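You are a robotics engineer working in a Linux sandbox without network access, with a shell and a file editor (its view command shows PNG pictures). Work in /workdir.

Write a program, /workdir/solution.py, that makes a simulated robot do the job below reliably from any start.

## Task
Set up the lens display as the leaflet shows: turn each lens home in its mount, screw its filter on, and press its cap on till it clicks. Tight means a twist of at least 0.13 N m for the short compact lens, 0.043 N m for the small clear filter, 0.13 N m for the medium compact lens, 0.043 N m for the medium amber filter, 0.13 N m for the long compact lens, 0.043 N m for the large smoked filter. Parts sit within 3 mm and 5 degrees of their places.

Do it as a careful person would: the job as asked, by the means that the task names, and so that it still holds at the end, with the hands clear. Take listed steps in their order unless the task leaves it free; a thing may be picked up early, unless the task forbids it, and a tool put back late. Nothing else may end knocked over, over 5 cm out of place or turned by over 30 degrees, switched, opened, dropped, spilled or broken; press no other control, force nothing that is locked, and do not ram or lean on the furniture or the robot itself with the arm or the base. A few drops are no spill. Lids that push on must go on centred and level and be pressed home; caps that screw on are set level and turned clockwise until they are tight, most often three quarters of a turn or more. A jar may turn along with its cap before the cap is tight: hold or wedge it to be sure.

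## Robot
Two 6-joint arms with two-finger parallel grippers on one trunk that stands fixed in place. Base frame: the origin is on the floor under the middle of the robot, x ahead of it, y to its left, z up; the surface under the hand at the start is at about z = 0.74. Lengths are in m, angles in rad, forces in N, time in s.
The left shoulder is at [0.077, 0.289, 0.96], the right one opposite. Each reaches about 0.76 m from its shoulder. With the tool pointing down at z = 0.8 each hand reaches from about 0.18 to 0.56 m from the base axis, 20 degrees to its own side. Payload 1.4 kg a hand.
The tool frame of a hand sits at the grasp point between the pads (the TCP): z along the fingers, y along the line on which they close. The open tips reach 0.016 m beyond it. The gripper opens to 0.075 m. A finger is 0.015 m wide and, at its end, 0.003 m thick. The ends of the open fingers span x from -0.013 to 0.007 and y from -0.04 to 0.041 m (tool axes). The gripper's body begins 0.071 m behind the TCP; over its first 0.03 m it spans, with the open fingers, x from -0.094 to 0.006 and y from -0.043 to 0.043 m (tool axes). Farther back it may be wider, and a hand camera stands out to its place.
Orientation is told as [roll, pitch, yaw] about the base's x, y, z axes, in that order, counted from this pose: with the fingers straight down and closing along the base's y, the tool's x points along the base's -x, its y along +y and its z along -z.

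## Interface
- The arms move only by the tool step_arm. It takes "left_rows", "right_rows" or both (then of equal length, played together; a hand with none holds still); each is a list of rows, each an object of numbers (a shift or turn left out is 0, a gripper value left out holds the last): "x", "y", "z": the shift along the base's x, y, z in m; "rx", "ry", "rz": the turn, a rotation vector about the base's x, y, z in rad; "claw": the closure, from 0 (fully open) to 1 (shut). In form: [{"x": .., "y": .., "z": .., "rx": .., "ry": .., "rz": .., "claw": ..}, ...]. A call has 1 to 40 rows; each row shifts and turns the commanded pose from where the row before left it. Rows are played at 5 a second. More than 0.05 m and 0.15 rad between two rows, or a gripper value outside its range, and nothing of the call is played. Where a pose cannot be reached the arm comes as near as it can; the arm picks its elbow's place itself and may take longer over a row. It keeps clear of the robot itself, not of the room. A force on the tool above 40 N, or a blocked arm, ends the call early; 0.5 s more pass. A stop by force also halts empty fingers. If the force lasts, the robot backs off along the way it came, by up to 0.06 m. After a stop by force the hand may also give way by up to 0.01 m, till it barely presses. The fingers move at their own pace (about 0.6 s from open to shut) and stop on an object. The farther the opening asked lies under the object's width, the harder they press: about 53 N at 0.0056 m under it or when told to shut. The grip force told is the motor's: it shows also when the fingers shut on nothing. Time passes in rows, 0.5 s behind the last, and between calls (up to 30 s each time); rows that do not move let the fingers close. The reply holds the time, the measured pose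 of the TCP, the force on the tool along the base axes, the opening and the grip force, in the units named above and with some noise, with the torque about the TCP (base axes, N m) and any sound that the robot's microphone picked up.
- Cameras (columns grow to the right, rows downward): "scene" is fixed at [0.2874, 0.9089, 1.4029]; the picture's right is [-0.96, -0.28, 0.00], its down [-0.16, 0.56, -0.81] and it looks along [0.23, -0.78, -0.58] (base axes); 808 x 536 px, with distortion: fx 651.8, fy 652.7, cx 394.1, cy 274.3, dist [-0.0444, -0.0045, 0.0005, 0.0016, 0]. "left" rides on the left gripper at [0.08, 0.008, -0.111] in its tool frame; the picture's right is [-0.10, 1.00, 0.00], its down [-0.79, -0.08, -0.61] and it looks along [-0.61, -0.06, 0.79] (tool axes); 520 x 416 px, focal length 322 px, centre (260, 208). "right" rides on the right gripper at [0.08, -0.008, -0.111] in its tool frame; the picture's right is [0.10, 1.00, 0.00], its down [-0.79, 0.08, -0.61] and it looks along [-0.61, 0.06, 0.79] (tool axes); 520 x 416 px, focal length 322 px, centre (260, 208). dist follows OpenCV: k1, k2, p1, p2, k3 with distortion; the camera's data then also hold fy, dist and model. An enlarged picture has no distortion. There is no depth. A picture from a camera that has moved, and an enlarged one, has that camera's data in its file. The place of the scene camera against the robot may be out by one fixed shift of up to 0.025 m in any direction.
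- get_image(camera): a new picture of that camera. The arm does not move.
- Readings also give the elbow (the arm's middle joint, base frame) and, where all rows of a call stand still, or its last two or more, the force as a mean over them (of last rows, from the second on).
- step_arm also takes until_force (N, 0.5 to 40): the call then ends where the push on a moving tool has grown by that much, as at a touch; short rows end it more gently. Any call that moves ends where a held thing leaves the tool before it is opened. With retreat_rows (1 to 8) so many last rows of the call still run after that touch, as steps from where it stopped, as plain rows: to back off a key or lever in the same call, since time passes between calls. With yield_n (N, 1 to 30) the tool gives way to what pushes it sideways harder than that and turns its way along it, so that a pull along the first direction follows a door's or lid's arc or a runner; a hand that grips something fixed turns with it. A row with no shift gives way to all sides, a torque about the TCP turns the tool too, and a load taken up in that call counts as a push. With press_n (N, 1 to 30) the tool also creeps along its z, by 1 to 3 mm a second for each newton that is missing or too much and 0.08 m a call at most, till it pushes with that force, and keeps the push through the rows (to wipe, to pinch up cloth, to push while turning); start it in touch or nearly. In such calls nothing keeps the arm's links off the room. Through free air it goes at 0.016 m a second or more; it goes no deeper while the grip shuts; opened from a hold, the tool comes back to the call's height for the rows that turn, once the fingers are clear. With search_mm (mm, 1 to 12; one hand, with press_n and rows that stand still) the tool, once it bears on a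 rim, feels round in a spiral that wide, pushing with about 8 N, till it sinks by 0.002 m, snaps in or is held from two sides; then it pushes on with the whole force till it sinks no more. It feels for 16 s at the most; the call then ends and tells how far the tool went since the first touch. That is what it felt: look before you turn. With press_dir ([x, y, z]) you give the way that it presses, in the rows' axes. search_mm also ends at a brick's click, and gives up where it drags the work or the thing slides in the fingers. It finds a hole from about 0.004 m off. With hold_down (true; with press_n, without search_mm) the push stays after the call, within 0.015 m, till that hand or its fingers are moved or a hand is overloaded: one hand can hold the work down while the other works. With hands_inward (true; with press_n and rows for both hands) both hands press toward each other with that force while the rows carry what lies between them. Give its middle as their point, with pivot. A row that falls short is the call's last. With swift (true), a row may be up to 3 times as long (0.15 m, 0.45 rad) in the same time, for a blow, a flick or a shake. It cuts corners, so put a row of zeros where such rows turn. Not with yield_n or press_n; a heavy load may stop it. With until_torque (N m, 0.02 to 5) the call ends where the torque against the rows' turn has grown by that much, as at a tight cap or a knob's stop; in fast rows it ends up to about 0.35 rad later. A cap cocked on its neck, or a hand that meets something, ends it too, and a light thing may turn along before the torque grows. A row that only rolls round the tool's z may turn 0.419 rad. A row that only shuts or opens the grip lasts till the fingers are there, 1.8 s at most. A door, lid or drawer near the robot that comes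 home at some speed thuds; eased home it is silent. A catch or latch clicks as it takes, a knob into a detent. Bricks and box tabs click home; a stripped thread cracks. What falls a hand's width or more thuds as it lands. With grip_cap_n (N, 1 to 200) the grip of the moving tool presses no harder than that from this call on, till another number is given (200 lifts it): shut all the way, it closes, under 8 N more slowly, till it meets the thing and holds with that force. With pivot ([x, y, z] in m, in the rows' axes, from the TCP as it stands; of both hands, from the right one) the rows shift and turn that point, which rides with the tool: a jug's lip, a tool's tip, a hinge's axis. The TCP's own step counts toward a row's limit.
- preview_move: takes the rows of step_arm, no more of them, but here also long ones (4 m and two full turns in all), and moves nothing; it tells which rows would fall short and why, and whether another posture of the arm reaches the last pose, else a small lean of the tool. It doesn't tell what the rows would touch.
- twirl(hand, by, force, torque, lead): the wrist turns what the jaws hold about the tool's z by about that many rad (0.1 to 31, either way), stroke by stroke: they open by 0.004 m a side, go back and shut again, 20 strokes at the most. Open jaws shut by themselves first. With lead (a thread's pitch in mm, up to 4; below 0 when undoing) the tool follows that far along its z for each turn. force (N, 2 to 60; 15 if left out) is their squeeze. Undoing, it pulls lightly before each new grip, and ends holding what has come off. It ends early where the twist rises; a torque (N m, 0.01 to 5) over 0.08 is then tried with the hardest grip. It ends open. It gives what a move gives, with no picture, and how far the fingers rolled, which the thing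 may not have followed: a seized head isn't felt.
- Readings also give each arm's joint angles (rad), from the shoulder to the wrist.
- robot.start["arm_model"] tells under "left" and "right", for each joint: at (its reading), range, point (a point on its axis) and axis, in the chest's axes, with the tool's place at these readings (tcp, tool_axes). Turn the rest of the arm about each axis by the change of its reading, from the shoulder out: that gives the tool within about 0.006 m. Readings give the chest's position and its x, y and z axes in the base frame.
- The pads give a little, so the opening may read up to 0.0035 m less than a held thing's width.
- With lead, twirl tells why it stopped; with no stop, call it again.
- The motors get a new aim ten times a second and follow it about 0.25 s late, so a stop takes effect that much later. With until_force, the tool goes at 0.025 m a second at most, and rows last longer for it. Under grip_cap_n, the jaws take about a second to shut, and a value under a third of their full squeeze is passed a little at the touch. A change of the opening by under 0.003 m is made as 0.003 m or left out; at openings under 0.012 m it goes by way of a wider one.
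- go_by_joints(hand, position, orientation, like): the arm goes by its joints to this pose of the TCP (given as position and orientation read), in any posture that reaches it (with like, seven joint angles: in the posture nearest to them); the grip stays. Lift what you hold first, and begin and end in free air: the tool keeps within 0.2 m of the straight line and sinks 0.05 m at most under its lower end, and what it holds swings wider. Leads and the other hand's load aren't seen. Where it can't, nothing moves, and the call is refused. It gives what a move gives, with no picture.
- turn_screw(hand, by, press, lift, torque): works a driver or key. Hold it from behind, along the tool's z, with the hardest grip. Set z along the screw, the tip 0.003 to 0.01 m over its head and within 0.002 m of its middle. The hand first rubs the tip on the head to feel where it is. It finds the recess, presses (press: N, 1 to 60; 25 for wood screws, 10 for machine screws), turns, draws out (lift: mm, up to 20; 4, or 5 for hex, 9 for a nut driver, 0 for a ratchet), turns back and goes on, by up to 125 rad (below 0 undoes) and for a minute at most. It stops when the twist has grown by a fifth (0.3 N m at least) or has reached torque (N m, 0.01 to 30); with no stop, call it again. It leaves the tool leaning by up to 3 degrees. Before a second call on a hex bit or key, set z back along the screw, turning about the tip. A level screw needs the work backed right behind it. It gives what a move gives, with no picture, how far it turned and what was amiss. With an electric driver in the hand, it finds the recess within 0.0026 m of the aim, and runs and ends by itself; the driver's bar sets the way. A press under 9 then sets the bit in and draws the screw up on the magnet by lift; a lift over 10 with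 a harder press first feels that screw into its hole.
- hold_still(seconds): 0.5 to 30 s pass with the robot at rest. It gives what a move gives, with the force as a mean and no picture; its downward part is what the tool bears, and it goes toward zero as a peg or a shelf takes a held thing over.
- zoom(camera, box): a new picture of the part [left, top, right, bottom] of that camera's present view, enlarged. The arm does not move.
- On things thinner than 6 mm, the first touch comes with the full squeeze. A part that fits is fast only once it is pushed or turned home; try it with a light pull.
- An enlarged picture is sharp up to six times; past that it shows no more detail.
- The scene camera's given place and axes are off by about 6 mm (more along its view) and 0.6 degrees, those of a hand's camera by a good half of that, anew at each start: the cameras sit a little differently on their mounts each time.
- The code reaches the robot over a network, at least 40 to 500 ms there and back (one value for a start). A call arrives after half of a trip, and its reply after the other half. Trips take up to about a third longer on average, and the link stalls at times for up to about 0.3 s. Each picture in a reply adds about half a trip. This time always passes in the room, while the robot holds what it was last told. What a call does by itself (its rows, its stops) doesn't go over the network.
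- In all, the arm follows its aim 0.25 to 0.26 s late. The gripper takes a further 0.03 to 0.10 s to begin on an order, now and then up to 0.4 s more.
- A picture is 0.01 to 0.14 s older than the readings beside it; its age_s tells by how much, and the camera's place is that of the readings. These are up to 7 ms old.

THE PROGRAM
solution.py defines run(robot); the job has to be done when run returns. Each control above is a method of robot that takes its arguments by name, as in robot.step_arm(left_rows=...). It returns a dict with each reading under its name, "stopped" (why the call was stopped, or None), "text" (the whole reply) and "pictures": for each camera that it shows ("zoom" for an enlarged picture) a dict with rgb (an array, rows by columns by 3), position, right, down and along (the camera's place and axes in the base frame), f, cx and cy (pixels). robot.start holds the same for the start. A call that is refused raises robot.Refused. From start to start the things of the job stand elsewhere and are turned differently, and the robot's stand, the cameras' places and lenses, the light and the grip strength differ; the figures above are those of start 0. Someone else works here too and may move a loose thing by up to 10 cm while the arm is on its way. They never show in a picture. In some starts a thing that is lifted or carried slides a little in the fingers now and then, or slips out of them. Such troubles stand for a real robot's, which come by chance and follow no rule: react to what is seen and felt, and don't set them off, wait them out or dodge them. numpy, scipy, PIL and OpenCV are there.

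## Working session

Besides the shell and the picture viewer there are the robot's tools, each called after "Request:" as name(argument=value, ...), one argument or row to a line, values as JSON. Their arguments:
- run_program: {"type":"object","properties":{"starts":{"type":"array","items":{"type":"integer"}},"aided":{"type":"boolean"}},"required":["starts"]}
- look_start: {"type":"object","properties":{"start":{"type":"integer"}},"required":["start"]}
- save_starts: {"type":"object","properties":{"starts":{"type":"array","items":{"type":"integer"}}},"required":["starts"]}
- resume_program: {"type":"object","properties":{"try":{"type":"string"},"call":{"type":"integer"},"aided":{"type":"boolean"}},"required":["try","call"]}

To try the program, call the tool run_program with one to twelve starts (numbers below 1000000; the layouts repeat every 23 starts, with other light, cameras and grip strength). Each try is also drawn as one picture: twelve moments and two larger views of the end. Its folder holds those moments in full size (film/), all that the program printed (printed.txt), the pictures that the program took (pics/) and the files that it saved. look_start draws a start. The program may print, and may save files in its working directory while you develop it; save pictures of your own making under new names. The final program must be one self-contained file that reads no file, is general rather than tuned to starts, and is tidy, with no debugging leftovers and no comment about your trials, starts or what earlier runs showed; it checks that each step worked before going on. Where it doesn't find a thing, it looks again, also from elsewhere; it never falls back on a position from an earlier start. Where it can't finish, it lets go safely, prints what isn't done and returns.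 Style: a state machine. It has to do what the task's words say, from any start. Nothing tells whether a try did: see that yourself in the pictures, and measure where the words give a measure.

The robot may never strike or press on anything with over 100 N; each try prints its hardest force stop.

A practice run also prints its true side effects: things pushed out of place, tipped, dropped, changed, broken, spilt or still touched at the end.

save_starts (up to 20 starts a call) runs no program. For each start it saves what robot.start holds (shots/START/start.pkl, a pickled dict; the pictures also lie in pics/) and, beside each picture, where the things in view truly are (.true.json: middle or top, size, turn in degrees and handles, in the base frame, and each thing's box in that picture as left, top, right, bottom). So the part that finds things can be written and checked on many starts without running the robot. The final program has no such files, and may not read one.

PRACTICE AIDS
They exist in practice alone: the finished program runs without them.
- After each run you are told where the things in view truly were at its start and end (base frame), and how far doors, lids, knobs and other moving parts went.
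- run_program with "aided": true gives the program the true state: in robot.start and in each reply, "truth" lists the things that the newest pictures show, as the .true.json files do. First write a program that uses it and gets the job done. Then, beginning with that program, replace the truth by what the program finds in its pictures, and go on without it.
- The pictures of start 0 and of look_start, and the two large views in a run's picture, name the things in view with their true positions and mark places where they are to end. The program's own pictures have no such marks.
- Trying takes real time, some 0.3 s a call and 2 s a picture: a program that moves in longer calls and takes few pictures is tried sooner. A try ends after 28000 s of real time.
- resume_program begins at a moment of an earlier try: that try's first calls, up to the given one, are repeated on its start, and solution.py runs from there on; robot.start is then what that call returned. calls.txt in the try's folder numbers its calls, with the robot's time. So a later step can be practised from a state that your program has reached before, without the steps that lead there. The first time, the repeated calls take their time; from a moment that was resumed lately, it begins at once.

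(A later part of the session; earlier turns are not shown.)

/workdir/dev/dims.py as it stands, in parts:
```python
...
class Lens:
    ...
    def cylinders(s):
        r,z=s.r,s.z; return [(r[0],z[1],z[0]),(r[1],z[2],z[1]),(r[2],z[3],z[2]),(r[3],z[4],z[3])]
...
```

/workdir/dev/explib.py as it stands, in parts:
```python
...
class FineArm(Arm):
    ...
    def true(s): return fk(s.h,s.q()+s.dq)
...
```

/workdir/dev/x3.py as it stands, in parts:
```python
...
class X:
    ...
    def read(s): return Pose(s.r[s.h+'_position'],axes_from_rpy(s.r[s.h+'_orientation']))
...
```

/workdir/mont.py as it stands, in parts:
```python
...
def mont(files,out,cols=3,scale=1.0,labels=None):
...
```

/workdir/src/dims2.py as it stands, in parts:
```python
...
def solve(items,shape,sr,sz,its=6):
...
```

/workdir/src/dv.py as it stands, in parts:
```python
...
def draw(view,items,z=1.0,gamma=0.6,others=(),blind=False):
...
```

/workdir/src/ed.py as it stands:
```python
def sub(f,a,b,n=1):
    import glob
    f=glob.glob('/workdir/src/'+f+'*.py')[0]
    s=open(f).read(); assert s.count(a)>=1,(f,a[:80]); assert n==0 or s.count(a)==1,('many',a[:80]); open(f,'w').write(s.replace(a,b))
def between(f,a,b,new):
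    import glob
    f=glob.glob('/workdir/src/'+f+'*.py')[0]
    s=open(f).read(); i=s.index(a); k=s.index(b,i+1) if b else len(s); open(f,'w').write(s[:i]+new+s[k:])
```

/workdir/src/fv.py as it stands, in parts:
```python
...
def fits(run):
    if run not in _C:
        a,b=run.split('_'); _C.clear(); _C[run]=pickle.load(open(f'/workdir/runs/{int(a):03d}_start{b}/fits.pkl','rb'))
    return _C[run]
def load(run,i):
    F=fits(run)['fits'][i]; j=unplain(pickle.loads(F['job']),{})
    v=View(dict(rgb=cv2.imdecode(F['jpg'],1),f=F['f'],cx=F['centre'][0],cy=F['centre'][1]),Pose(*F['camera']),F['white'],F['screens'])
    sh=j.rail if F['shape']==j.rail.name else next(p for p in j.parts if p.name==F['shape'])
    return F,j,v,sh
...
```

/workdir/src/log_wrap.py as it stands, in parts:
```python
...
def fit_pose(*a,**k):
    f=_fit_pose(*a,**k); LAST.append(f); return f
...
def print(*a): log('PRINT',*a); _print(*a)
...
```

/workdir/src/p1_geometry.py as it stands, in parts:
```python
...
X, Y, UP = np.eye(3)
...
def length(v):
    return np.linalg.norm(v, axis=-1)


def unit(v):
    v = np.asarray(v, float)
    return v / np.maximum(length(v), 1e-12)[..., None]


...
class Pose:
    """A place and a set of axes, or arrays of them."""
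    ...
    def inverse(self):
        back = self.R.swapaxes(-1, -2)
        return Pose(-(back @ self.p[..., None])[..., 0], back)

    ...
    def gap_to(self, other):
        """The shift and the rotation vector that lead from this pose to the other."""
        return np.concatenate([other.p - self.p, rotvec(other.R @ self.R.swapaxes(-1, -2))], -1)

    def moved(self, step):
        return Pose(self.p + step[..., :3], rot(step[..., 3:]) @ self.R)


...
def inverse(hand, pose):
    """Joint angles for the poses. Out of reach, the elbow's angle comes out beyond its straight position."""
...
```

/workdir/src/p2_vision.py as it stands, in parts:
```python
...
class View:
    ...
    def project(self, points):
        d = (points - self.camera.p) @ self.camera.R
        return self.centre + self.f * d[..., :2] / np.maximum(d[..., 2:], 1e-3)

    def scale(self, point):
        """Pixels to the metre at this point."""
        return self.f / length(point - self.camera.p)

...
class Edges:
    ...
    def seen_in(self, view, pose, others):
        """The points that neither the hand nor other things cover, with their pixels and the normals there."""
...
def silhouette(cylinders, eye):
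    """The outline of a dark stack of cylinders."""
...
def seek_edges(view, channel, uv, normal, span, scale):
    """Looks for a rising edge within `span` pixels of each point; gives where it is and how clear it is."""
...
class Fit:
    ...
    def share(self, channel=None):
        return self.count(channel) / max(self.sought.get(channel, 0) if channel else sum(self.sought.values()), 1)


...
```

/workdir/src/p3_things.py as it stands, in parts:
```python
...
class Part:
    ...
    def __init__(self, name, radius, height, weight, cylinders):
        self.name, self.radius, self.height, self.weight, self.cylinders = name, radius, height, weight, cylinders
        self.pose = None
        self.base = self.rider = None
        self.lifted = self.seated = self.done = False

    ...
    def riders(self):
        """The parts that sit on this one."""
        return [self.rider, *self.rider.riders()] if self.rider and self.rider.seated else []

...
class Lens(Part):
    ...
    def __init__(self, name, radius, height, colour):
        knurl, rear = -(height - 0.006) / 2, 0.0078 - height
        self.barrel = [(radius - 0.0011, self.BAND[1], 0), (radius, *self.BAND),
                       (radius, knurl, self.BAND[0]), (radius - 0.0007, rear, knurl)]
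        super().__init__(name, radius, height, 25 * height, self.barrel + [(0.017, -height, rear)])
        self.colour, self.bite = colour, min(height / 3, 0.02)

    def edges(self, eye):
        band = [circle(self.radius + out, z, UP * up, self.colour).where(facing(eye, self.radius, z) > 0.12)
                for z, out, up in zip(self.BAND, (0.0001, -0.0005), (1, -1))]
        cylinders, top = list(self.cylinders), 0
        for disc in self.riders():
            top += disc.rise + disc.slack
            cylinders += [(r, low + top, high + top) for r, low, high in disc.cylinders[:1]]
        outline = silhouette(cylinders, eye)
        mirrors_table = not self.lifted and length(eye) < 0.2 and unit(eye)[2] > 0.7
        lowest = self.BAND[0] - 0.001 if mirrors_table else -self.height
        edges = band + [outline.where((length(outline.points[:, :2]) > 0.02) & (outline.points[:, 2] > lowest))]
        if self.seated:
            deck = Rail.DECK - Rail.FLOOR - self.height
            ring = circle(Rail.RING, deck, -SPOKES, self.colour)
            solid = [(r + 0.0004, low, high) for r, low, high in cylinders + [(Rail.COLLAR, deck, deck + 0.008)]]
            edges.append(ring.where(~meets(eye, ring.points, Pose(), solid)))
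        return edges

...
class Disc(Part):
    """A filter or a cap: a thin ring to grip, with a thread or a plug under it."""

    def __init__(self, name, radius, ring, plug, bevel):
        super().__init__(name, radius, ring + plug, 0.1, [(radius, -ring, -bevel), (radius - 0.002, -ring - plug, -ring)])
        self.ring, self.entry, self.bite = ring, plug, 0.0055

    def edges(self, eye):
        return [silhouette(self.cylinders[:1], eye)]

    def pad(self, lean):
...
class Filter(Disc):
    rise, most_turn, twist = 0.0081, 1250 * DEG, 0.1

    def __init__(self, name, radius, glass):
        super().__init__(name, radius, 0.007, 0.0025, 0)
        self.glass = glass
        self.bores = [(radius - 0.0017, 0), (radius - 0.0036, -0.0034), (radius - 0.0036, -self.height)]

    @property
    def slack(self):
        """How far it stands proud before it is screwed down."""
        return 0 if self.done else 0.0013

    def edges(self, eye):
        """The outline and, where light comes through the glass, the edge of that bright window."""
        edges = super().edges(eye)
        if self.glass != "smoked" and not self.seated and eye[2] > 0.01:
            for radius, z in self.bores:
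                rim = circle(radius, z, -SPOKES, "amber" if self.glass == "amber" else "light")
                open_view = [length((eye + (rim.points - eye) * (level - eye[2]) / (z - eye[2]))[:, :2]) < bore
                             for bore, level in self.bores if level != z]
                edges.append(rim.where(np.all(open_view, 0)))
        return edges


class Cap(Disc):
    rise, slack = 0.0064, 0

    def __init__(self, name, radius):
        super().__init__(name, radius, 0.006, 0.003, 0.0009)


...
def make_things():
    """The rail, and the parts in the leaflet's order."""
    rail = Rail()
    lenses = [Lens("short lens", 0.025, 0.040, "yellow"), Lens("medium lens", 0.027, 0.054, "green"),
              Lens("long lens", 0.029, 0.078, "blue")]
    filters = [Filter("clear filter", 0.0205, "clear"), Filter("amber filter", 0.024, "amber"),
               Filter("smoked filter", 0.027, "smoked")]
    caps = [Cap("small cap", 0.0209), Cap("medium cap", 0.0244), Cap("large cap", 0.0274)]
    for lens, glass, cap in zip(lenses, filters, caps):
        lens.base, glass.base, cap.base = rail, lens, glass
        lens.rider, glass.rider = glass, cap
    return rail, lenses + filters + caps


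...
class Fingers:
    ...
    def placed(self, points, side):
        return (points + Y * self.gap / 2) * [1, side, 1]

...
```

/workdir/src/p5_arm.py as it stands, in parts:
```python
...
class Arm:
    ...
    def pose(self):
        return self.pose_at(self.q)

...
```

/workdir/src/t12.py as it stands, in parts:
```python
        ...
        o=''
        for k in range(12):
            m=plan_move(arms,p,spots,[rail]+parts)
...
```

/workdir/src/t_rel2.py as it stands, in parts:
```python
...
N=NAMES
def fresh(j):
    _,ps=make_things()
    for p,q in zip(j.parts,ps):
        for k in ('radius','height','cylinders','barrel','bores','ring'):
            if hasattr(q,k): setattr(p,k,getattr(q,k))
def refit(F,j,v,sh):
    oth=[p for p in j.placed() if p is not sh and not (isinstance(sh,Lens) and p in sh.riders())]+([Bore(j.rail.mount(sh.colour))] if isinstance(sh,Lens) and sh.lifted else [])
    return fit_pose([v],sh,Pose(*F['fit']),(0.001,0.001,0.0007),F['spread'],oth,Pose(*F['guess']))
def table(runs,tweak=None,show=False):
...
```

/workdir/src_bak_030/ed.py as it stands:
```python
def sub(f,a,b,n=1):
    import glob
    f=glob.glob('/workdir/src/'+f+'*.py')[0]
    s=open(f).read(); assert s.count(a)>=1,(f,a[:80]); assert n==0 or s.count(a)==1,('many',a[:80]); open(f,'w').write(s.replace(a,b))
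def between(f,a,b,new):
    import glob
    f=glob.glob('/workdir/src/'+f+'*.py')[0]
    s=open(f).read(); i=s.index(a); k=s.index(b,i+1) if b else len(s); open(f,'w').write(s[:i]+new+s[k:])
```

```bash
cd /workdir/src; cat > t_v2.py <<'E'
from fv import *
ims=[]
for a in sys.argv[1:]:
    run,idx=a.split(':')
    for i in idx.split(','):
        F,j,v,sh=load(run,int(i)); ims.append(draw(v,[(sh,Pose(*F['fit']))],z=1.5,gamma=0.5))
mont(ims,'../v/a.png',2,1.0,sys.argv[1:]*9)
E
grep -h "held" ../runs/031_start16/log.txt | cut -c1-90 | head -12;  grep -h "held" ../runs/031_start10/log.txt | cut -c1-90 | tail -6; python t_v2.py 31_16:43 31_22:60 31_10:66,61; python - <<'E'
import json,glob
for t in json.load(open(glob.glob('/workdir/shots/3/pics/*scene*.true.json')[0])): 
    print(t) if not isinstance(t,str) else None
E
```

```text
  80  136.4     match#3 short lens held OK 0.82 86 d [-0.8 -0.5 1.3] tilt 0.2
 133  210.0     match#11 medium lens held OK 0.85 97 d [-0.1 -0.6 0.3] tilt 0.5
 189  291.4     match#19 long lens held OK 1.00 51 d [-1.6 0.4 -1.7] tilt 1.1
 210  321.3     match#22 long lens held OK 0.96 135 d [-0.3 -0.8 -0.0] tilt 0.1
 274  407.5     match#29 clear filter held OK 1.00 116 d [-0.7 0.8 0.7] tilt 0.2
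 380  634.0     match#36 amber filter held OK 0.94 115 d [-1.0 0.3 1.0] tilt 0.1
 474  827.0     match#43 smoked filter held OK 0.97 60 d [-1.1 -0.0 1.1] tilt 1.7
 488  842.3     match#46 smoked filter held OK 0.97 59 d [-1.1 0.0 0.9] tilt 1.7
 503  857.8     match#49 smoked filter held OK 0.95 59 d [-0.7 0.3 1.3] tilt 2.0
 604 1014.0       ! stopped in row 1 (left hand): the held thing left the tool; the comman
 683 1147.9     match#56 small cap held OK 1.00 56 d [0.0 1.1 1.4] tilt 1.6
 706 1172.3     match#59 small cap held OK 1.00 56 d [-0.8 0.6 0.3] tilt 3.8
 584  862.1     match#57 small cap held OK 0.79 31 d [1.8 -0.3 -1.0] tilt 0.5
 651  950.7     match#61 small cap held OK 1.00 60 d [-0.1 0.8 0.7] tilt 2.5
 698 1003.0     match#66 medium cap held OK 0.95 57 d [0.9 -0.0 -0.0] tilt 3.1
 736 1051.0     match#71 large cap held OK 0.98 48 d [1.1 0.6 0.1] tilt 2.1
 741 1055.8     match#73 large cap held OK 0.95 59 d [1.0 0.9 -0.5] tilt 0.2
 808 1142.6     match#77 large cap held OK 0.97 39 d [0.0 0.6 0.1] tilt 1.2
```

View /workdir/v/a.png

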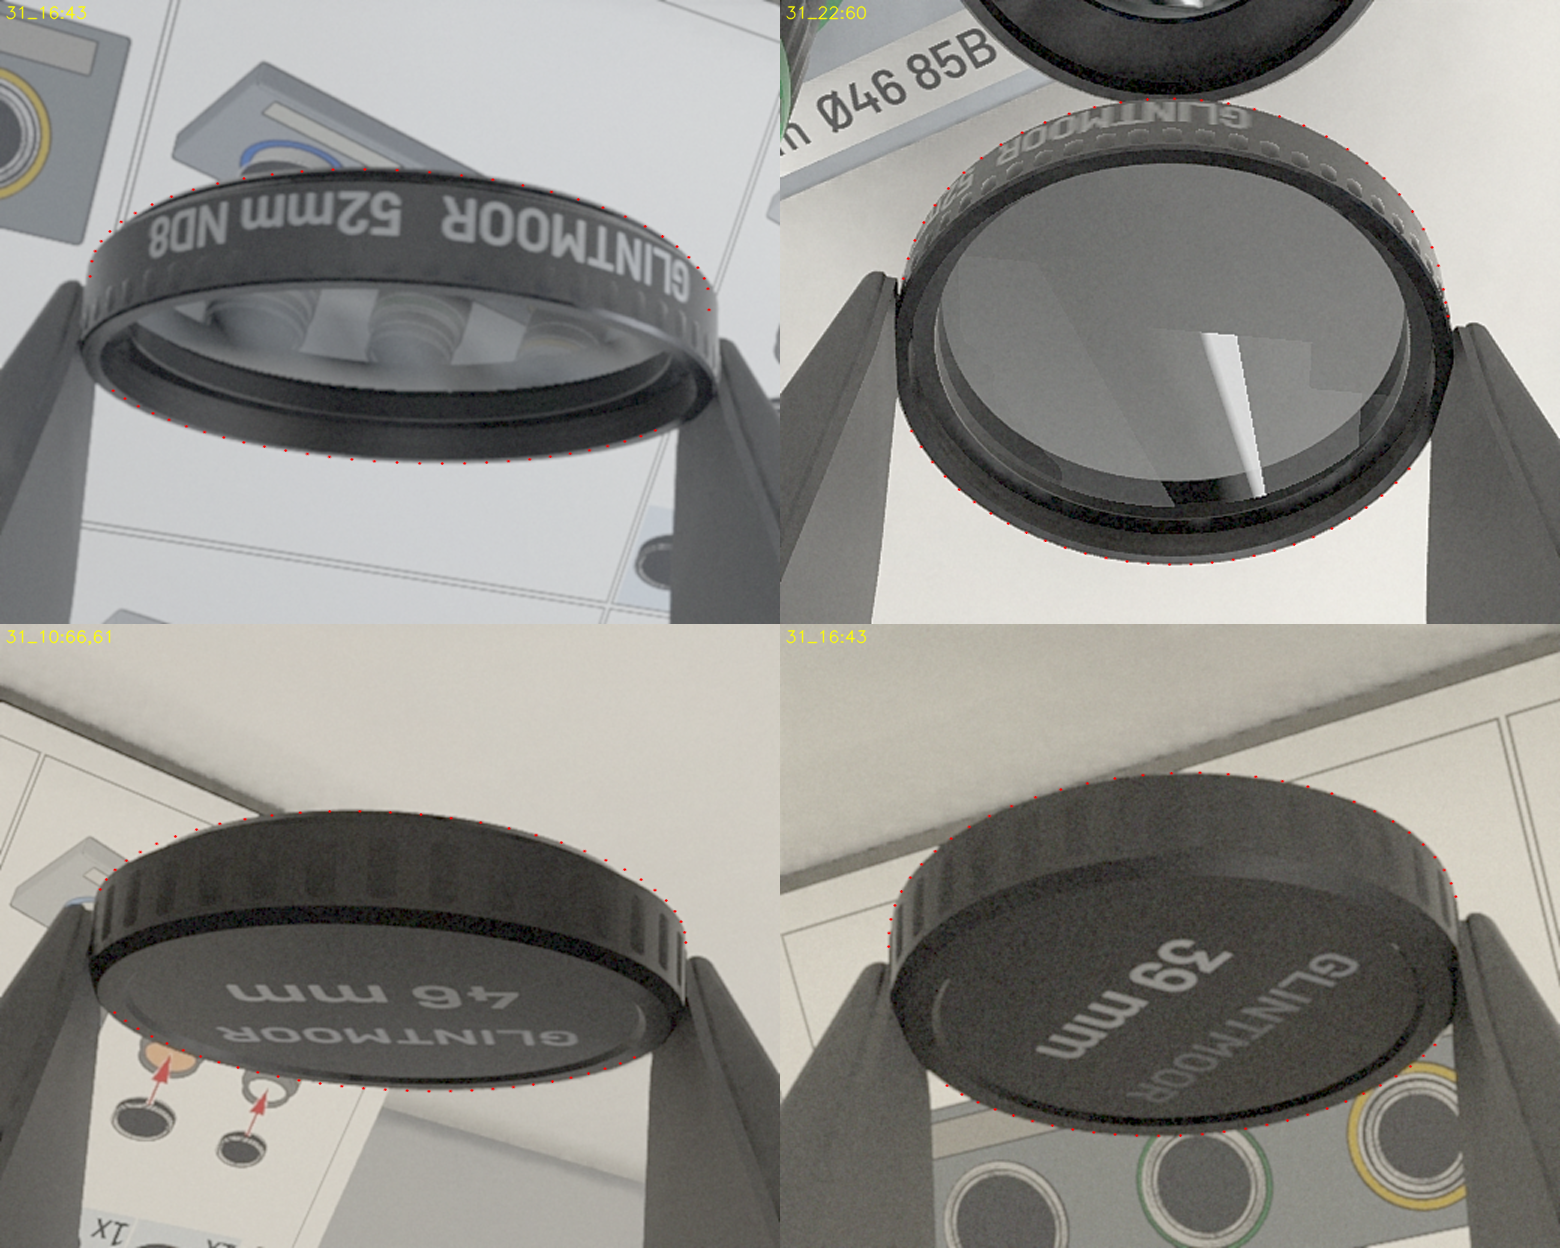

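```bash
cd /workdir/src; cat > t_disc.py <<'E'
from t_rel2 import *
np.set_printoptions(precision=2)
NOM={'clear filter':.0195,'amber filter':.023,'smoked filter':.026,'small cap':.0195,'medium cap':.023,'large cap':.026}
S={Filter:[],Cap:[]}
for run in ('31_10','31_16','31_20','31_22'):
    FF=fits(run)['fits']; last=None
    for i,F in enumerate(FF):
        if F['kind']!='match' or not F['ok']: continue
        F,j,v,sh=load(run,i); fresh(j); a=j.arm; p=j.part
        if isinstance(sh,Disc):
            if v.scale(sh.pose.p)<3500: continue
            oth=[q for q in j.placed() if q is not sh]
            last=dict(v=v,sh=sh,pose=Pose(*F['fit']),oth=oth,F=F,tool=a.pose,truth=[],id=(run,i)); S[type(sh)].append(last)
        elif a.held is p and isinstance(p,Disc) and not p.seated and last and last['sh'].name==p.name:
            fit=refit(F,j,v,sh).pose; t=F['truth']
            err=fit@(UP*-sh.height/2)-np.array(t[N[sh.name]]['centre'])
            if F['reach']<0.01: last['truth'].append(last['tool']@(a.pose.inverse()@(np.array(t[N[p.name]]['centre'])+err)))
def build(sh,x):
    r=NOM[sh.name]
    sh.cylinders=[(r+x[0],-x[1],-x[2]),(r+x[3],-x[2],0),(r+x[4],-sh.height,-x[1])]
    rims=[(r+x[0],-x[1]),(r+x[0],-x[2]),(r+x[3],0),(r+x[4],-sh.height)]
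    if isinstance(sh,Filter): sh.bores=[(r+x[5],0),(r+x[6],-x[7]),(r+x[8],-sh.height)]; rims+=sh.bores
    return np.array(rims)
Disc.edges=lambda s,eye:[silhouette(s.cylinders,eye)]
for K,x in ((Filter,np.array([1.3,6.5,0.4,0.9,-0.5,-0.4,-2.3,3.4,-2.3])/1000),(Cap,np.array([1.7,6,0.9,0.7,-0.6])/1000)):
  for it in range(8):
    n=len(x); H=np.eye(n)/0.0007**2; g=np.zeros(n); sh_=[]; rel=defaultdict(list); mad=[]
    for s in S[K]:
        v,sh,F=s['v'],s['sh'],s['F']; rims=build(sh,x); prior=Pose(*F['guess'])
        f=fit_pose([v],sh,s['pose'],(0.001,0.0007,0.0007),F['spread'],s['oth'],prior); s['pose']=pose=f.pose; sh_.append(f.share())
        sc=v.scale(pose.p); Js=[];Jp=[];R=[]
        dr=[(build(sh,x+1e-5*e)-rims)/1e-5 for e in np.eye(n)]; build(sh,x)
        for e in sh.edges(pose.inverse()@v.camera.p):
            pts,uv,nrm=e.seen_in(v,pose,s['oth'])
            if not len(pts): continue
            u,w=seek_edges(v,e.channel,uv,nrm,0.0007*sc,sc); r=((u-uv)*nrm).sum(1)/sc; w=np.sqrt(w/(1+(r/0.00012)**2)**2)/0.0002; mad+=list(np.abs(r[w>0]))
            k=np.argmin(np.abs(length(pts[:,:2])[:,None]-rims[:,0])*10+np.abs(pts[:,2:]-rims[:,1]),1)
            d=lambda P:((v.project(P)-uv)*nrm).sum(1)/sc/1e-5*w
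            Js.append(np.stack([d(pose@(pts+1e-5*(unit(pts*[1,1,0])*q[k,:1]+UP*q[k,1:]))) for q in dr],1))
            Jp.append(np.stack([d(pose.moved(1e-5*q)@pts) for q in np.eye(6)],1)); R.append(r*w)
        Js,Jp,R=map(np.concatenate,(Js,Jp,R))
        sp=F['spread']; W=np.diag(1/np.square(sp)) if np.ndim(sp)==1 else np.linalg.inv(sp)
        A=Jp.T@Jp+W; bb=Jp.T@R+W@pose.gap_to(prior)
        for t in s['truth']:
            ray=unit(pose.p-v.camera.p); q=np.r_[ray,0,0,0]/0.0005; e=ray@(t-pose@(UP*-sh.height/2)); A=A+np.outer(q,q); bb=bb+q*e/0.0005; rel[sh.name].append(e*1000)
        Ai=np.linalg.inv(A); C=Js.T@Jp
        H+=Js.T@Js-C@Ai@C.T; g+=Js.T@R-C@Ai@bb
    print(K.__name__,len(S[K]),x*1000,'share %.3f mad %.3f'%(np.mean(sh_),1000*np.median(mad)),{k[:6]:np.array(e).round(1).tolist() for k,e in rel.items()} if it in (0,7) else '')
    x=x+np.linalg.solve(H,g)*1.2
E
time python t_disc.py
```

```text
Filter 43 [ 1.3  6.5  0.4  0.9 -0.5 -0.4 -2.3  3.4 -2.3] share 0.875 mad 0.087 {'clear ': [1.7, 2.4], 'amber ': [0.3, 1.0, 0.9, 2.0], 'smoked': [-0.3, -1.0, 0.7, 0.9, -0.2, 0.8, 0.7, 1.7]}
Filter 43 [ 1.4   6.65  0.19  1.21 -0.36 -0.38 -2.29  3.4  -2.3 ] share 0.919 mad 0.059 
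Filter 43 [ 1.29  6.92  0.07  1.22 -0.43 -0.48 -2.37  3.3  -2.37] share 0.935 mad 0.045 
Filter 43 [ 1.27  7.11  0.03  1.24 -0.45 -0.54 -2.37  3.2  -2.38] share 0.943 mad 0.041 
Filter 43 [ 1.27  7.2   0.02  1.25 -0.46 -0.55 -2.38  3.18 -2.38] share 0.942 mad 0.039 
Filter 43 [ 1.27  7.25  0.02  1.25 -0.48 -0.55 -2.4   3.19 -2.38] share 0.943 mad 0.038 
Filter 43 [ 1.26  7.28  0.02  1.24 -0.5  -0.54 -2.41  3.21 -2.38] share 0.943 mad 0.038 
Filter 43 [ 1.26  7.3   0.02  1.24 -0.52 -0.53 -2.41  3.21 -2.38] share 0.942 mad 0.037 {'clear ': [0.3, 0.6], 'amber ': [-0.5, 0.0, -0.2, 0.7], 'smoked': [-0.9, 0.4, -0.2, -0.1, -1.3, -0.3, 0.1, 1.0]}
Cap 35 [ 1.7  6.   0.9  0.7 -0.6] share 0.880 mad 0.056 {'small ': [0.9, 0.5, 2.0, 1.5, 3.3], 'medium': [1.2, 0.0, 1.0], 'large ': [0.2, 0.5, 1.0]}
Cap 35 [ 1.73  6.21  0.68  1.   -0.45] share 0.893 mad 0.050 
Cap 35 [ 1.67  6.28  0.58  1.04 -0.48] share 0.912 mad 0.050 
Cap 35 [ 1.64  6.3   0.49  1.1  -0.51] share 0.918 mad 0.051 
Cap 35 [ 1.62  6.29  0.4   1.16 -0.55] share 0.920 mad 0.052 
Cap 35 [ 1.6   6.27  0.31  1.21 -0.6 ] share 0.926 mad 0.053 
Cap 35 [ 1.58  6.23  0.23  1.27 -0.67] share 0.930 mad 0.050 
Cap 35 [ 1.55  6.18  0.18  1.3  -0.76] share 0.931 mad 0.050 {'small ': [0.2, 0.2, 1.4, 1.1, 1.2], 'medium': [-1.3, -0.9, 0.1], 'large ': [0.4, -1.7, 1.0]}
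real	0m11.261s
user	0m11.098s
sys	0m0.304s
```

```bash
cd /workdir/src; python - <<'E'
s=open('t_disc.py').read()
s=s.replace('''    sh.cylinders=[(r+x[0],-x[1],-x[2]),(r+x[3],-x[2],0),(r+x[4],-sh.height,-x[1])]
    rims=[(r+x[0],-x[1]),(r+x[0],-x[2]),(r+x[3],0),(r+x[4],-sh.height)]
''','''    b=0.0009 if isinstance(sh,Cap) else 0.00001
    sh.cylinders=[(r+x[0],-x[1],-b),(r+x[0]-b,-b,0),(r+x[4],-x[2],-x[1])]
    rims=[(r+x[0],-x[1]),(r+x[0],-b),(r+x[0]-b,0),(r+x[4],-x[2])]
''').replace('[1.3,6.5,0.4,0.9,-0.5,-0.4,-2.3,3.4,-2.3]','[1.26,7.3,9.5,0.9,-0.5,-0.53,-2.4,3.2,-2.4]').replace('[1.7,6,0.9,0.7,-0.6]','[1.7,6.3,9,0.7,-0.6]').replace('range(8)','range(12)').replace('(0,7)','(0,11)').replace("    print(K","    if it%4==3: print(K")
open('t_disc.py','w').write(s)
E
python t_disc.py; python - <<'E'
import pickle
F=pickle.load(open('/workdir/runs/031_start10/fits.pkl','rb'))['fits'][-1]
for k,t in F['truth'].items(): print(k,t['size'],t['centre'])
E
```

```text
Filter 43 [ 1.27  7.19  8.99  0.9  -0.18 -0.62 -2.41  3.12 -2.37] share 0.937 mad 0.036 
Filter 43 [ 1.28  7.15  8.94  0.9  -0.15 -0.63 -2.4   3.09 -2.36] share 0.938 mad 0.036 
Filter 43 [ 1.28  7.15  8.93  0.9  -0.15 -0.63 -2.4   3.09 -2.36] share 0.937 mad 0.036 {'clear ': [0.6, 0.7], 'amber ': [-0.5, 0.1, -0.0, 0.7], 'smoked': [-0.8, 0.4, -0.3, -0.2, -1.4, -0.2, 0.0, 0.9]}
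Cap 35 [ 1.7   6.77  9.55  0.7  -0.65] share 0.889 mad 0.044 
Cap 35 [ 1.69  6.8   9.61  0.7  -0.64] share 0.888 mad 0.044 
Cap 35 [ 1.69  6.81  9.57  0.7  -0.58] share 0.888 mad 0.044 {'small ': [-0.2, 0.0, 1.2, 0.9, 1.5], 'medium': [-1.5, -0.7, 0.5], 'large ': [0.3, 1.6, 0.9]}
lens display rail [0.29, 0.094, 0.024] [0.518, 0.132, 0.752]
short compact lens [0.05, 0.05, 0.04] [0.598, 0.085, 0.778]
small clear filter [0.042, 0.042, 0.01] [0.598, 0.085, 0.801]
small pinch cap [0.042, 0.042, 0.009] [0.598, 0.085, 0.808]
medium compact lens [0.054, 0.054, 0.054] [0.515, 0.124, 0.785]
medium amber filter [0.049, 0.049, 0.01] [0.515, 0.124, 0.816]
medium pinch cap [0.049, 0.049, 0.009] [0.515, 0.124, 0.823]
long compact lens [0.058, 0.058, 0.078] [0.431, 0.163, 0.797]
large smoked filter [0.055, 0.055, 0.01] [0.431, 0.163, 0.839]
large pinch cap [0.055, 0.055, 0.009] [0.432, 0.163, 0.858]
filter board [0.232, 0.148, 0.014] [0.501, -0.141, 0.747]
lens holder [0.24, 0.072, 0.015] [0.535, 0.42, 0.747]
leaflet [0.42, 0.193, 0.265] [0.824, 0.15, 0.873]
```

```bash
cd /workdir/src; python - <<'E'
from ed import *
sub('p3','''    def __init__(self, name, radius, ring, plug, bevel):
        super().__init__(name, radius, ring + plug, 0.1, [(radius, -ring, -bevel), (radius - 0.002, -ring - plug, -ring)])
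        self.ring, self.entry, self.bite = ring, plug, 0.0055

    def edges(self, eye):
        return [silhouette(self.cylinders[:1], eye)]
''','''    def __init__(self, name, radius, ring, plug, bevel):
        super().__init__(name, radius, ring + plug, 0.1, [(radius, -ring, -bevel), (radius - 0.002, -ring - plug, -ring)])
        self.entry, self.bite = plug, 0.0055

    def edges(self, eye):
        return [silhouette(self.cylinders, eye)]
''')
sub('p3','super().__init__(name, radius, 0.007, 0.0025, 0)','super().__init__(name, radius, 0.0073, 0.0022, 0)')
sub('p3','[(radius - 0.0017, 0), (radius - 0.0036, -0.0034), (radius - 0.0036, -self.height)]','[(radius - 0.0018, 0), (radius - 0.00365, -0.0032), (radius - 0.00365, -self.height)]')
sub('p3','super().__init__(name, radius, 0.006, 0.003, 0.0009)','super().__init__(name, radius, 0.0062, 0.0028, 0.0003)')
sub('p3','0.0205, "clear"','0.0208, "clear"'); sub('p3','0.024, "amber"','0.0243, "amber"'); sub('p3','0.027, "smoked"','0.0273, "smoked"')
sub('p3','Cap("small cap", 0.0209), Cap("medium cap", 0.0244), Cap("large cap", 0.0274)','Cap("small cap", 0.0212), Cap("medium cap", 0.0246), Cap("large cap", 0.0276)')
E
python t_rel2.py 31_10 31_16 31_20 31_22 | grep -v lens; cat > t_rise.py <<'E'
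from t_rel2 import *
D=defaultdict(list)
for run in ('31_10','31_16','31_20','31_22'):
    for i,F in enumerate(fits(run)['fits']):
        if F['kind']!='match' or not F['ok'] or 'lens' not in F['shape'] or 'rail' in F['shape']: continue
        F,j,v,sh=load(run,i); fresh(j)
        if not sh.seated or not sh.riders() or (run=='31_20' and sh.colour=='yellow'): continue
        fit=refit(F,j,v,sh).pose; oth=[p for p in j.placed() if p is not sh and p not in sh.riders()]; sc=v.scale(fit.p); eye=fit.inverse()@v.camera.p
        pts,uv,nrm=sh.edges(eye)[2].seen_in(v,fit,oth); u,w=seek_edges(v,'light',uv,nrm,0.0015*sc,sc); r=((u-uv)*nrm).sum(1)
        k=(pts[:,2]>0.007)&(w>0.5)&(unit(pts*[1,1,0])@unit(eye*[1,1,0])<-0.6)
        if k.sum()>5: D[sh.colour,sh.rider.done].append(np.median(r[k]/((v.project(fit@(pts+1e-3*UP))-uv)*nrm).sum(1)[k]))
for k in sorted(D): print(k,np.array(D[k]))
E
python t_rise.py
```

```text
amber filter   0.004 4 [-0.2 -0.  -0.1 98.3 93.7] [ 0.5  0.4  0.1]
amber filter   0.020 4 [-0.1 -0.3 -0.6 98.3 91.2] [ 0.6  0.3  0.4]
clear filter   0.004 2 [  0.6  -0.1   0.1 100.   90.5] [ 0.2  0.2  0.1]
clear filter   0.020 3 [ 0.3 -0.1 -1.1 99.5 90.7] [ 0.5  0.1  1.1]
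large cap      0.004 3 [ 0.6 -0.1  0.2 87.  89.5] [ 0.1  0.5  0.5]
large cap      0.020 3 [ 0.7  0.  -0.9 87.  89.1] [ 0.5  0.6  0.2]
medium cap     0.004 3 [-0.   0.5  0.2 77.1 94.6] [ 0.2  0.3  0.5]
medium cap     0.020 3 [ 0.2  0.1 -0.7 77.1 94.8] [ 0.3  0.4  0.3]
small cap      0.004 5 [ 1.1  0.  -0.6 87.9 90.1] [ 1.2  0.3  1.6]
small cap      0.020 5 [ 1.5  0.  -2.3 87.9 92.7] [ 1.2  0.3  1.4]
smoked filter  0.004 8 [-0.3 -0.1  0.1 99.3 92.6] [ 0.8  0.2  0.3]
smoked filter  0.020 8 [ 0.2 -0.2 -0.9 99.3 91.8] [ 0.9  0.6  0.7]
('blue', False) [-0.  -0.1 -0.  -0.2 -0.1 -0.1  0.1 -0. ]
('blue', True) [-0.1 -0.  -0.1]
('green', False) [-0.  -0.  -0.1 -0.1 -0.  -0.  -0.1 -0.1]
('green', True) [ 0.  -0.2 -0. ]
('yellow', False) [-0.  -0.   1.   1.1]
('yellow', True) [-0.  -0.1 -0.  -0.2]
```

```bash
cd /workdir/src; cat > t_v3.py <<'E'
from t_rel2 import *
ims=[];lab=[]
for a in sys.argv[1:]:
    run,idx=a.split(':')
    for i in idx.split(','):
        F,j,v,sh=load(run,int(i)); fresh(j); f=refit(F,j,v,sh); ims.append(draw(v,[(sh,f.pose)],z=1.5,gamma=0.5)); lab.append('%s %s %.2f'%(run,i,f.share()))
mont(ims,'../v/a.png',2,1.0,lab)
E
grep -h "cap held" ../runs/031_start20/log.txt ../runs/031_start22/log.txt| cut -c1-90; python t_v3.py 31_10:66,61 31_20:130 31_22:67
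```

```text
 861 1232.4     match#125 medium cap held OK 0.98 50 d [-0.4 0.4 1.5] tilt 1.1
 894 1266.2     match#130 large cap held OK 0.95 60 d [-0.8 0.4 -0.1] tilt 1.5
 533  979.9     match#67 medium cap held OK 0.95 52 d [-0.4 -1.4 0.5] tilt 1.7
 566 1022.0     match#72 large cap held OK 1.00 53 d [0.2 -0.3 1.0] tilt 1.6
```

View /workdir/v/a.png

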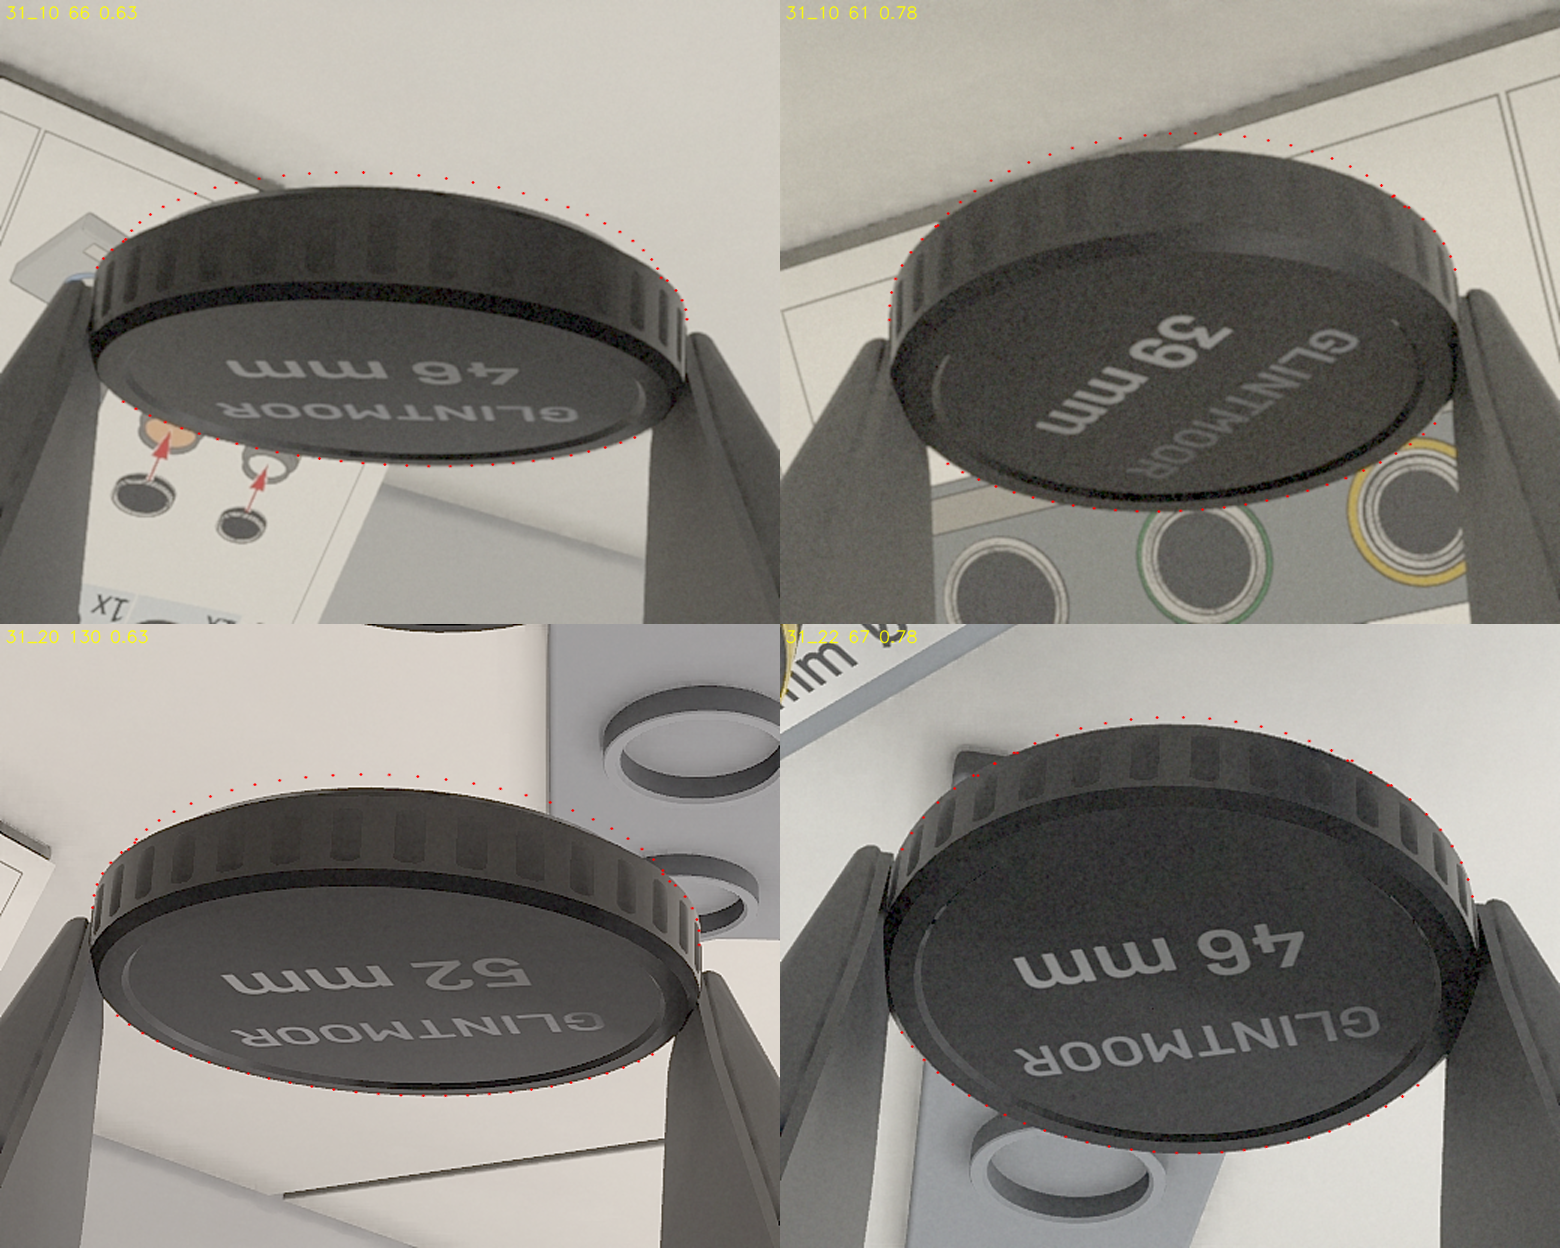

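```bash
cd /workdir/src; python - <<'E'
s=open('t_disc.py').read()
s=s.replace("for K,x in ((Filter,","for K,x in [(Filter,").replace("[1.7,6.3,9,0.7,-0.6])/1000)):","[1.6,6.0,8.3,0.7,-1.0])/1000)][1:]:").replace("b=0.0009 if","b=float(sys.argv[1]) if").replace("fit_pose([v],sh,s['pose'],(0.001,0.0007,0.0007)","fit_pose([v],sh,Pose(*F['fit']),(0.003,0.002,0.001,0.0007,0.0007)")
open('t_disc.py','w').write(s)
E
python t_disc.py 0.001;python t_disc.py 0.0013
```

```text
Cap 35 [ 1.7   6.91  8.95  0.7  -0.65] share 0.923 mad 0.043 
Cap 35 [ 1.68  7.04  8.91  0.7  -0.33] share 0.919 mad 0.043 
Cap 35 [ 1.68  7.02  8.83  0.7  -0.16] share 0.920 mad 0.043 {'small ': [0.1, 0.2, 1.2, 1.0, 1.5], 'medium': [-0.7, -0.7, 0.5], 'large ': [0.4, -0.6, 1.0]}
Cap 35 [ 1.75  7.16  9.28  0.7  -0.75] share 0.917 mad 0.045 
Cap 35 [ 1.72  7.34  9.37  0.7  -0.59] share 0.920 mad 0.045 
Cap 35 [ 1.72  7.39  9.33  0.7  -0.35] share 0.910 mad 0.044 {'small ': [0.1, 0.3, 1.2, 0.9, 1.7], 'medium': [-1.0, -0.7, 0.6], 'large ': [0.4, -0.7, 1.0]}
```

```bash
cd /workdir/src; python - <<'E'
from ed import *
sub('p3','''        super().__init__(name, radius, ring + plug, 0.1, [(radius, -ring, -bevel), (radius - 0.002, -ring - plug, -ring)])
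''','''        face = [(radius - bevel, -bevel, 0)] if bevel else []
        super().__init__(name, radius, ring + plug, 0.1,
                         face + [(radius, -ring, -bevel), (radius - 0.002, -ring - plug, -ring)])
''')
sub('p3','disc.cylinders[:1]]','disc.cylinders[:-1]]')
sub('p3','0.0062, 0.0028, 0.0003','0.007, 0.002, 0.001')
sub('p3','rise, slack = 0.0064, 0','rise, slack = 0.007, 0')
sub('p3','rise, most_turn, twist = 0.0081','rise, most_turn, twist = 0.008')
sub('p3','Cap("small cap", 0.0212), Cap("medium cap", 0.0246), Cap("large cap", 0.0276)','Cap("small cap", 0.0212), Cap("medium cap", 0.0247), Cap("large cap", 0.0277)')
s=open('t_rel2.py').read().replace('(0.001,0.001,0.0007)','(0.003,0.002,0.001,0.0007)'); open('t_rel2.py','w').write(s)
E
python t_rel2.py 31_10 31_16 31_20 31_22; grep -A3 -B3 "FAIL" ../runs/031_start10/log.txt | cut -c1-150
```

```text
amber filter   0.004 4 [-0.2 -0.  -0.1 98.3 93.6] [ 0.5  0.4  0. ]
amber filter   0.020 4 [-0.1 -0.4 -0.6 98.3 91.4] [ 0.5  0.3  0.5]
clear filter   0.004 2 [  0.6  -0.1   0.  100.   90.8] [ 0.3  0.2  0.1]
clear filter   0.020 3 [ 0.3 -0.1 -1.1 99.5 91.4] [ 0.5  0.1  1.1]
large cap      0.004 3 [ 0.1 -0.1 -0.1 95.7 90.4] [ 0.4  0.5  0.6]
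large cap      0.020 3 [ 0.2  0.1 -1.2 95.7 90.5] [ 0.7  0.6  0. ]
long lens      0.004 5 [ 0.1  0.2 -0.1 88.2 99.8] [ 0.5  0.5  0.3]
long lens      0.020 5 [-0.1 -0.4 -0.  88.2 94.4] [ 0.3  0.2  0.3]
medium cap     0.004 3 [-0.4  0.5 -0.2 97.7 94.9] [ 0.4  0.3  0.5]
medium cap     0.020 3 [-0.2  0.1 -1.  97.7 93.2] [ 0.5  0.4  0.4]
medium lens    0.004 5 [-0.4 -0.1 -0.  93.2 96.9] [ 0.4  0.2  0.2]
medium lens    0.020 5 [-0.1 -0.4 -0.3 93.2 95.3] [ 0.2  0.2  0.4]
short lens     0.004 4 [-0.6  0.3  0.4 90.2 94.5] [ 0.7  0.1  0.3]
short lens     0.020 4 [-0.6 -0.6  0.3 90.2 96.6] [ 0.6  0.4  0.3]
small cap      0.004 5 [  0.5  -0.1  -0.5 100.   89.9] [ 0.3  0.4  0.4]
small cap      0.020 5 [  0.8  -0.1  -2.1 100.   92.8] [ 0.5  0.3  0.4]
smoked filter  0.004 8 [-0.2 -0.1  0.1 99.5 92.1] [ 0.8  0.2  0.3]
smoked filter  0.020 8 [ 0.2 -0.2 -0.9 99.5 91.9] [ 0.9  0.6  0.7]
  66  105.2 == plan short lens left [441.5 521.3 757.5] true [436.0 516.0 760.0] tilt 0 yaw -112.0
  66  105.2    move left lean 32 cost 1.0 seat spots 72
  66  105.2 == pick short lens left [441.5 521.3 757.5] true [436.0 516.0 760.0] tilt 0 yaw -112.0
  69  108.5     match#1 short lens  FAIL 0.14 22 d [2.0 12.8 21.1] tilt 10.2
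  69  108.5 == find short lens left [441.5 521.3 757.5] true [496.0 588.0 760.0] tilt 0 yaw -112.0
  72  111.5     search#2 short lens [504.9 593.5 757.2][ 0.01 -0.06  1.  ] true [496.0 588.0 760.0] tilt 0 yaw -112.0
  72  111.5 == plan short lens left [504.9 593.5 757.2] true [496.0 588.0 760.0] tilt 0 yaw -112.0
--
 575  851.4     grip [40.3] 31.2 moved [1.9 -1.5 3.3]
 576  853.4 == insert small cap left [535.7 -117.0 760.6] true [533.0 -116.0 802.0] tilt 1 yaw -80.0
 579  856.8     match#55 small cap held OK 0.90 52 d [1.3 0.5 2.8] tilt 3.5
 580  856.8     match#56 short lens  FAIL 1.00 35 d [-2.3 5.2 0.7] tilt 0.0
 580  856.8 PRINT small cap: its seat is not to be seen
 580  856.8 == recover small cap left [640.5 80.8 854.0] true [637.0 77.0 853.0] tilt 1 yaw -40.0
 581  858.4 == set_down small cap left [638.5 81.5 875.9] true [635.0 78.0 874.0] tilt 1 yaw -40.0
--
 732 1045.7     grip [53.0] 30.9 moved [2.1 -1.4 0.3]
 733 1047.8 == insert large cap left [490.8 -51.2 760.3] true [484.0 -51.0 800.0] tilt 1 yaw -51.0
 736 1051.0     match#71 large cap held OK 0.98 48 d [1.1 0.6 0.1] tilt 2.1
 737 1051.0     match#72 long lens  FAIL 1.00 25 d [1.2 4.7 -0.9] tilt 0.0
 737 1051.0 PRINT large cap: its seat is not to be seen
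 737 1051.0 == recover large cap left [466.2 146.9 893.9] true [462.0 143.0 894.0] tilt 0 yaw -31.0
 738 1052.6 == set_down large cap left [464.5 146.9 919.7] true [461.0 144.0 919.0] tilt 0 yaw -31.0
```

```bash
cd /workdir/src; cat > t_sh.py <<'E'
from t_rel2 import *
D=defaultdict(list)
for run in ('31_10','31_16','31_20','31_22'):
    for i,F in enumerate(fits(run)['fits']):
        if F['kind']!='match' or 'lens' not in F['shape'] or 'rail' in F['shape']: continue
        F,j,v,sh=load(run,i); fresh(j)
        if not sh.seated or (run=='31_20' and 36<i<100 and sh.colour=='yellow'): continue
        f=refit(F,j,v,sh); D[run,sh.colour].append(round(100*f.share()))
for k in D: print(k,D[k])
E
python t_sh.py
```

```text
('31_10', 'yellow') [94, 97, 91, 87, 91, 95, 100, 88, 82]
('31_10', 'green') [94, 96, 98, 94, 97, 99, 91, 96]
('31_10', 'blue') [95, 94, 98, 99, 94, 96, 100, 94, 91]
('31_16', 'yellow') [92, 95, 94, 95, 72, 77, 95, 93, 90, 90, 93, 92, 98, 92]
('31_16', 'green') [94, 97, 85, 91, 86, 97]
('31_16', 'blue') [95, 93, 89, 94, 81, 94, 96, 92, 87, 89]
('31_20', 'yellow') [97, 99, 90, 5, 77, 70]
('31_20', 'green') [93, 97, 95, 94, 92, 95, 94, 90]
('31_20', 'blue') [97, 95, 91, 88, 89, 85, 99, 90, 93, 98, 89, 83]
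('31_22', 'yellow') [41, 46, 47, 46, 46, 46, 40, 43, 46, 44, 47, 44, 47, 46, 46, 47, 46, 46, 47]
('31_22', 'green') [90, 95, 87, 95, 97, 97, 94, 98]
('31_22', 'blue') [96, 96, 94, 96, 95, 96, 89, 97]
```

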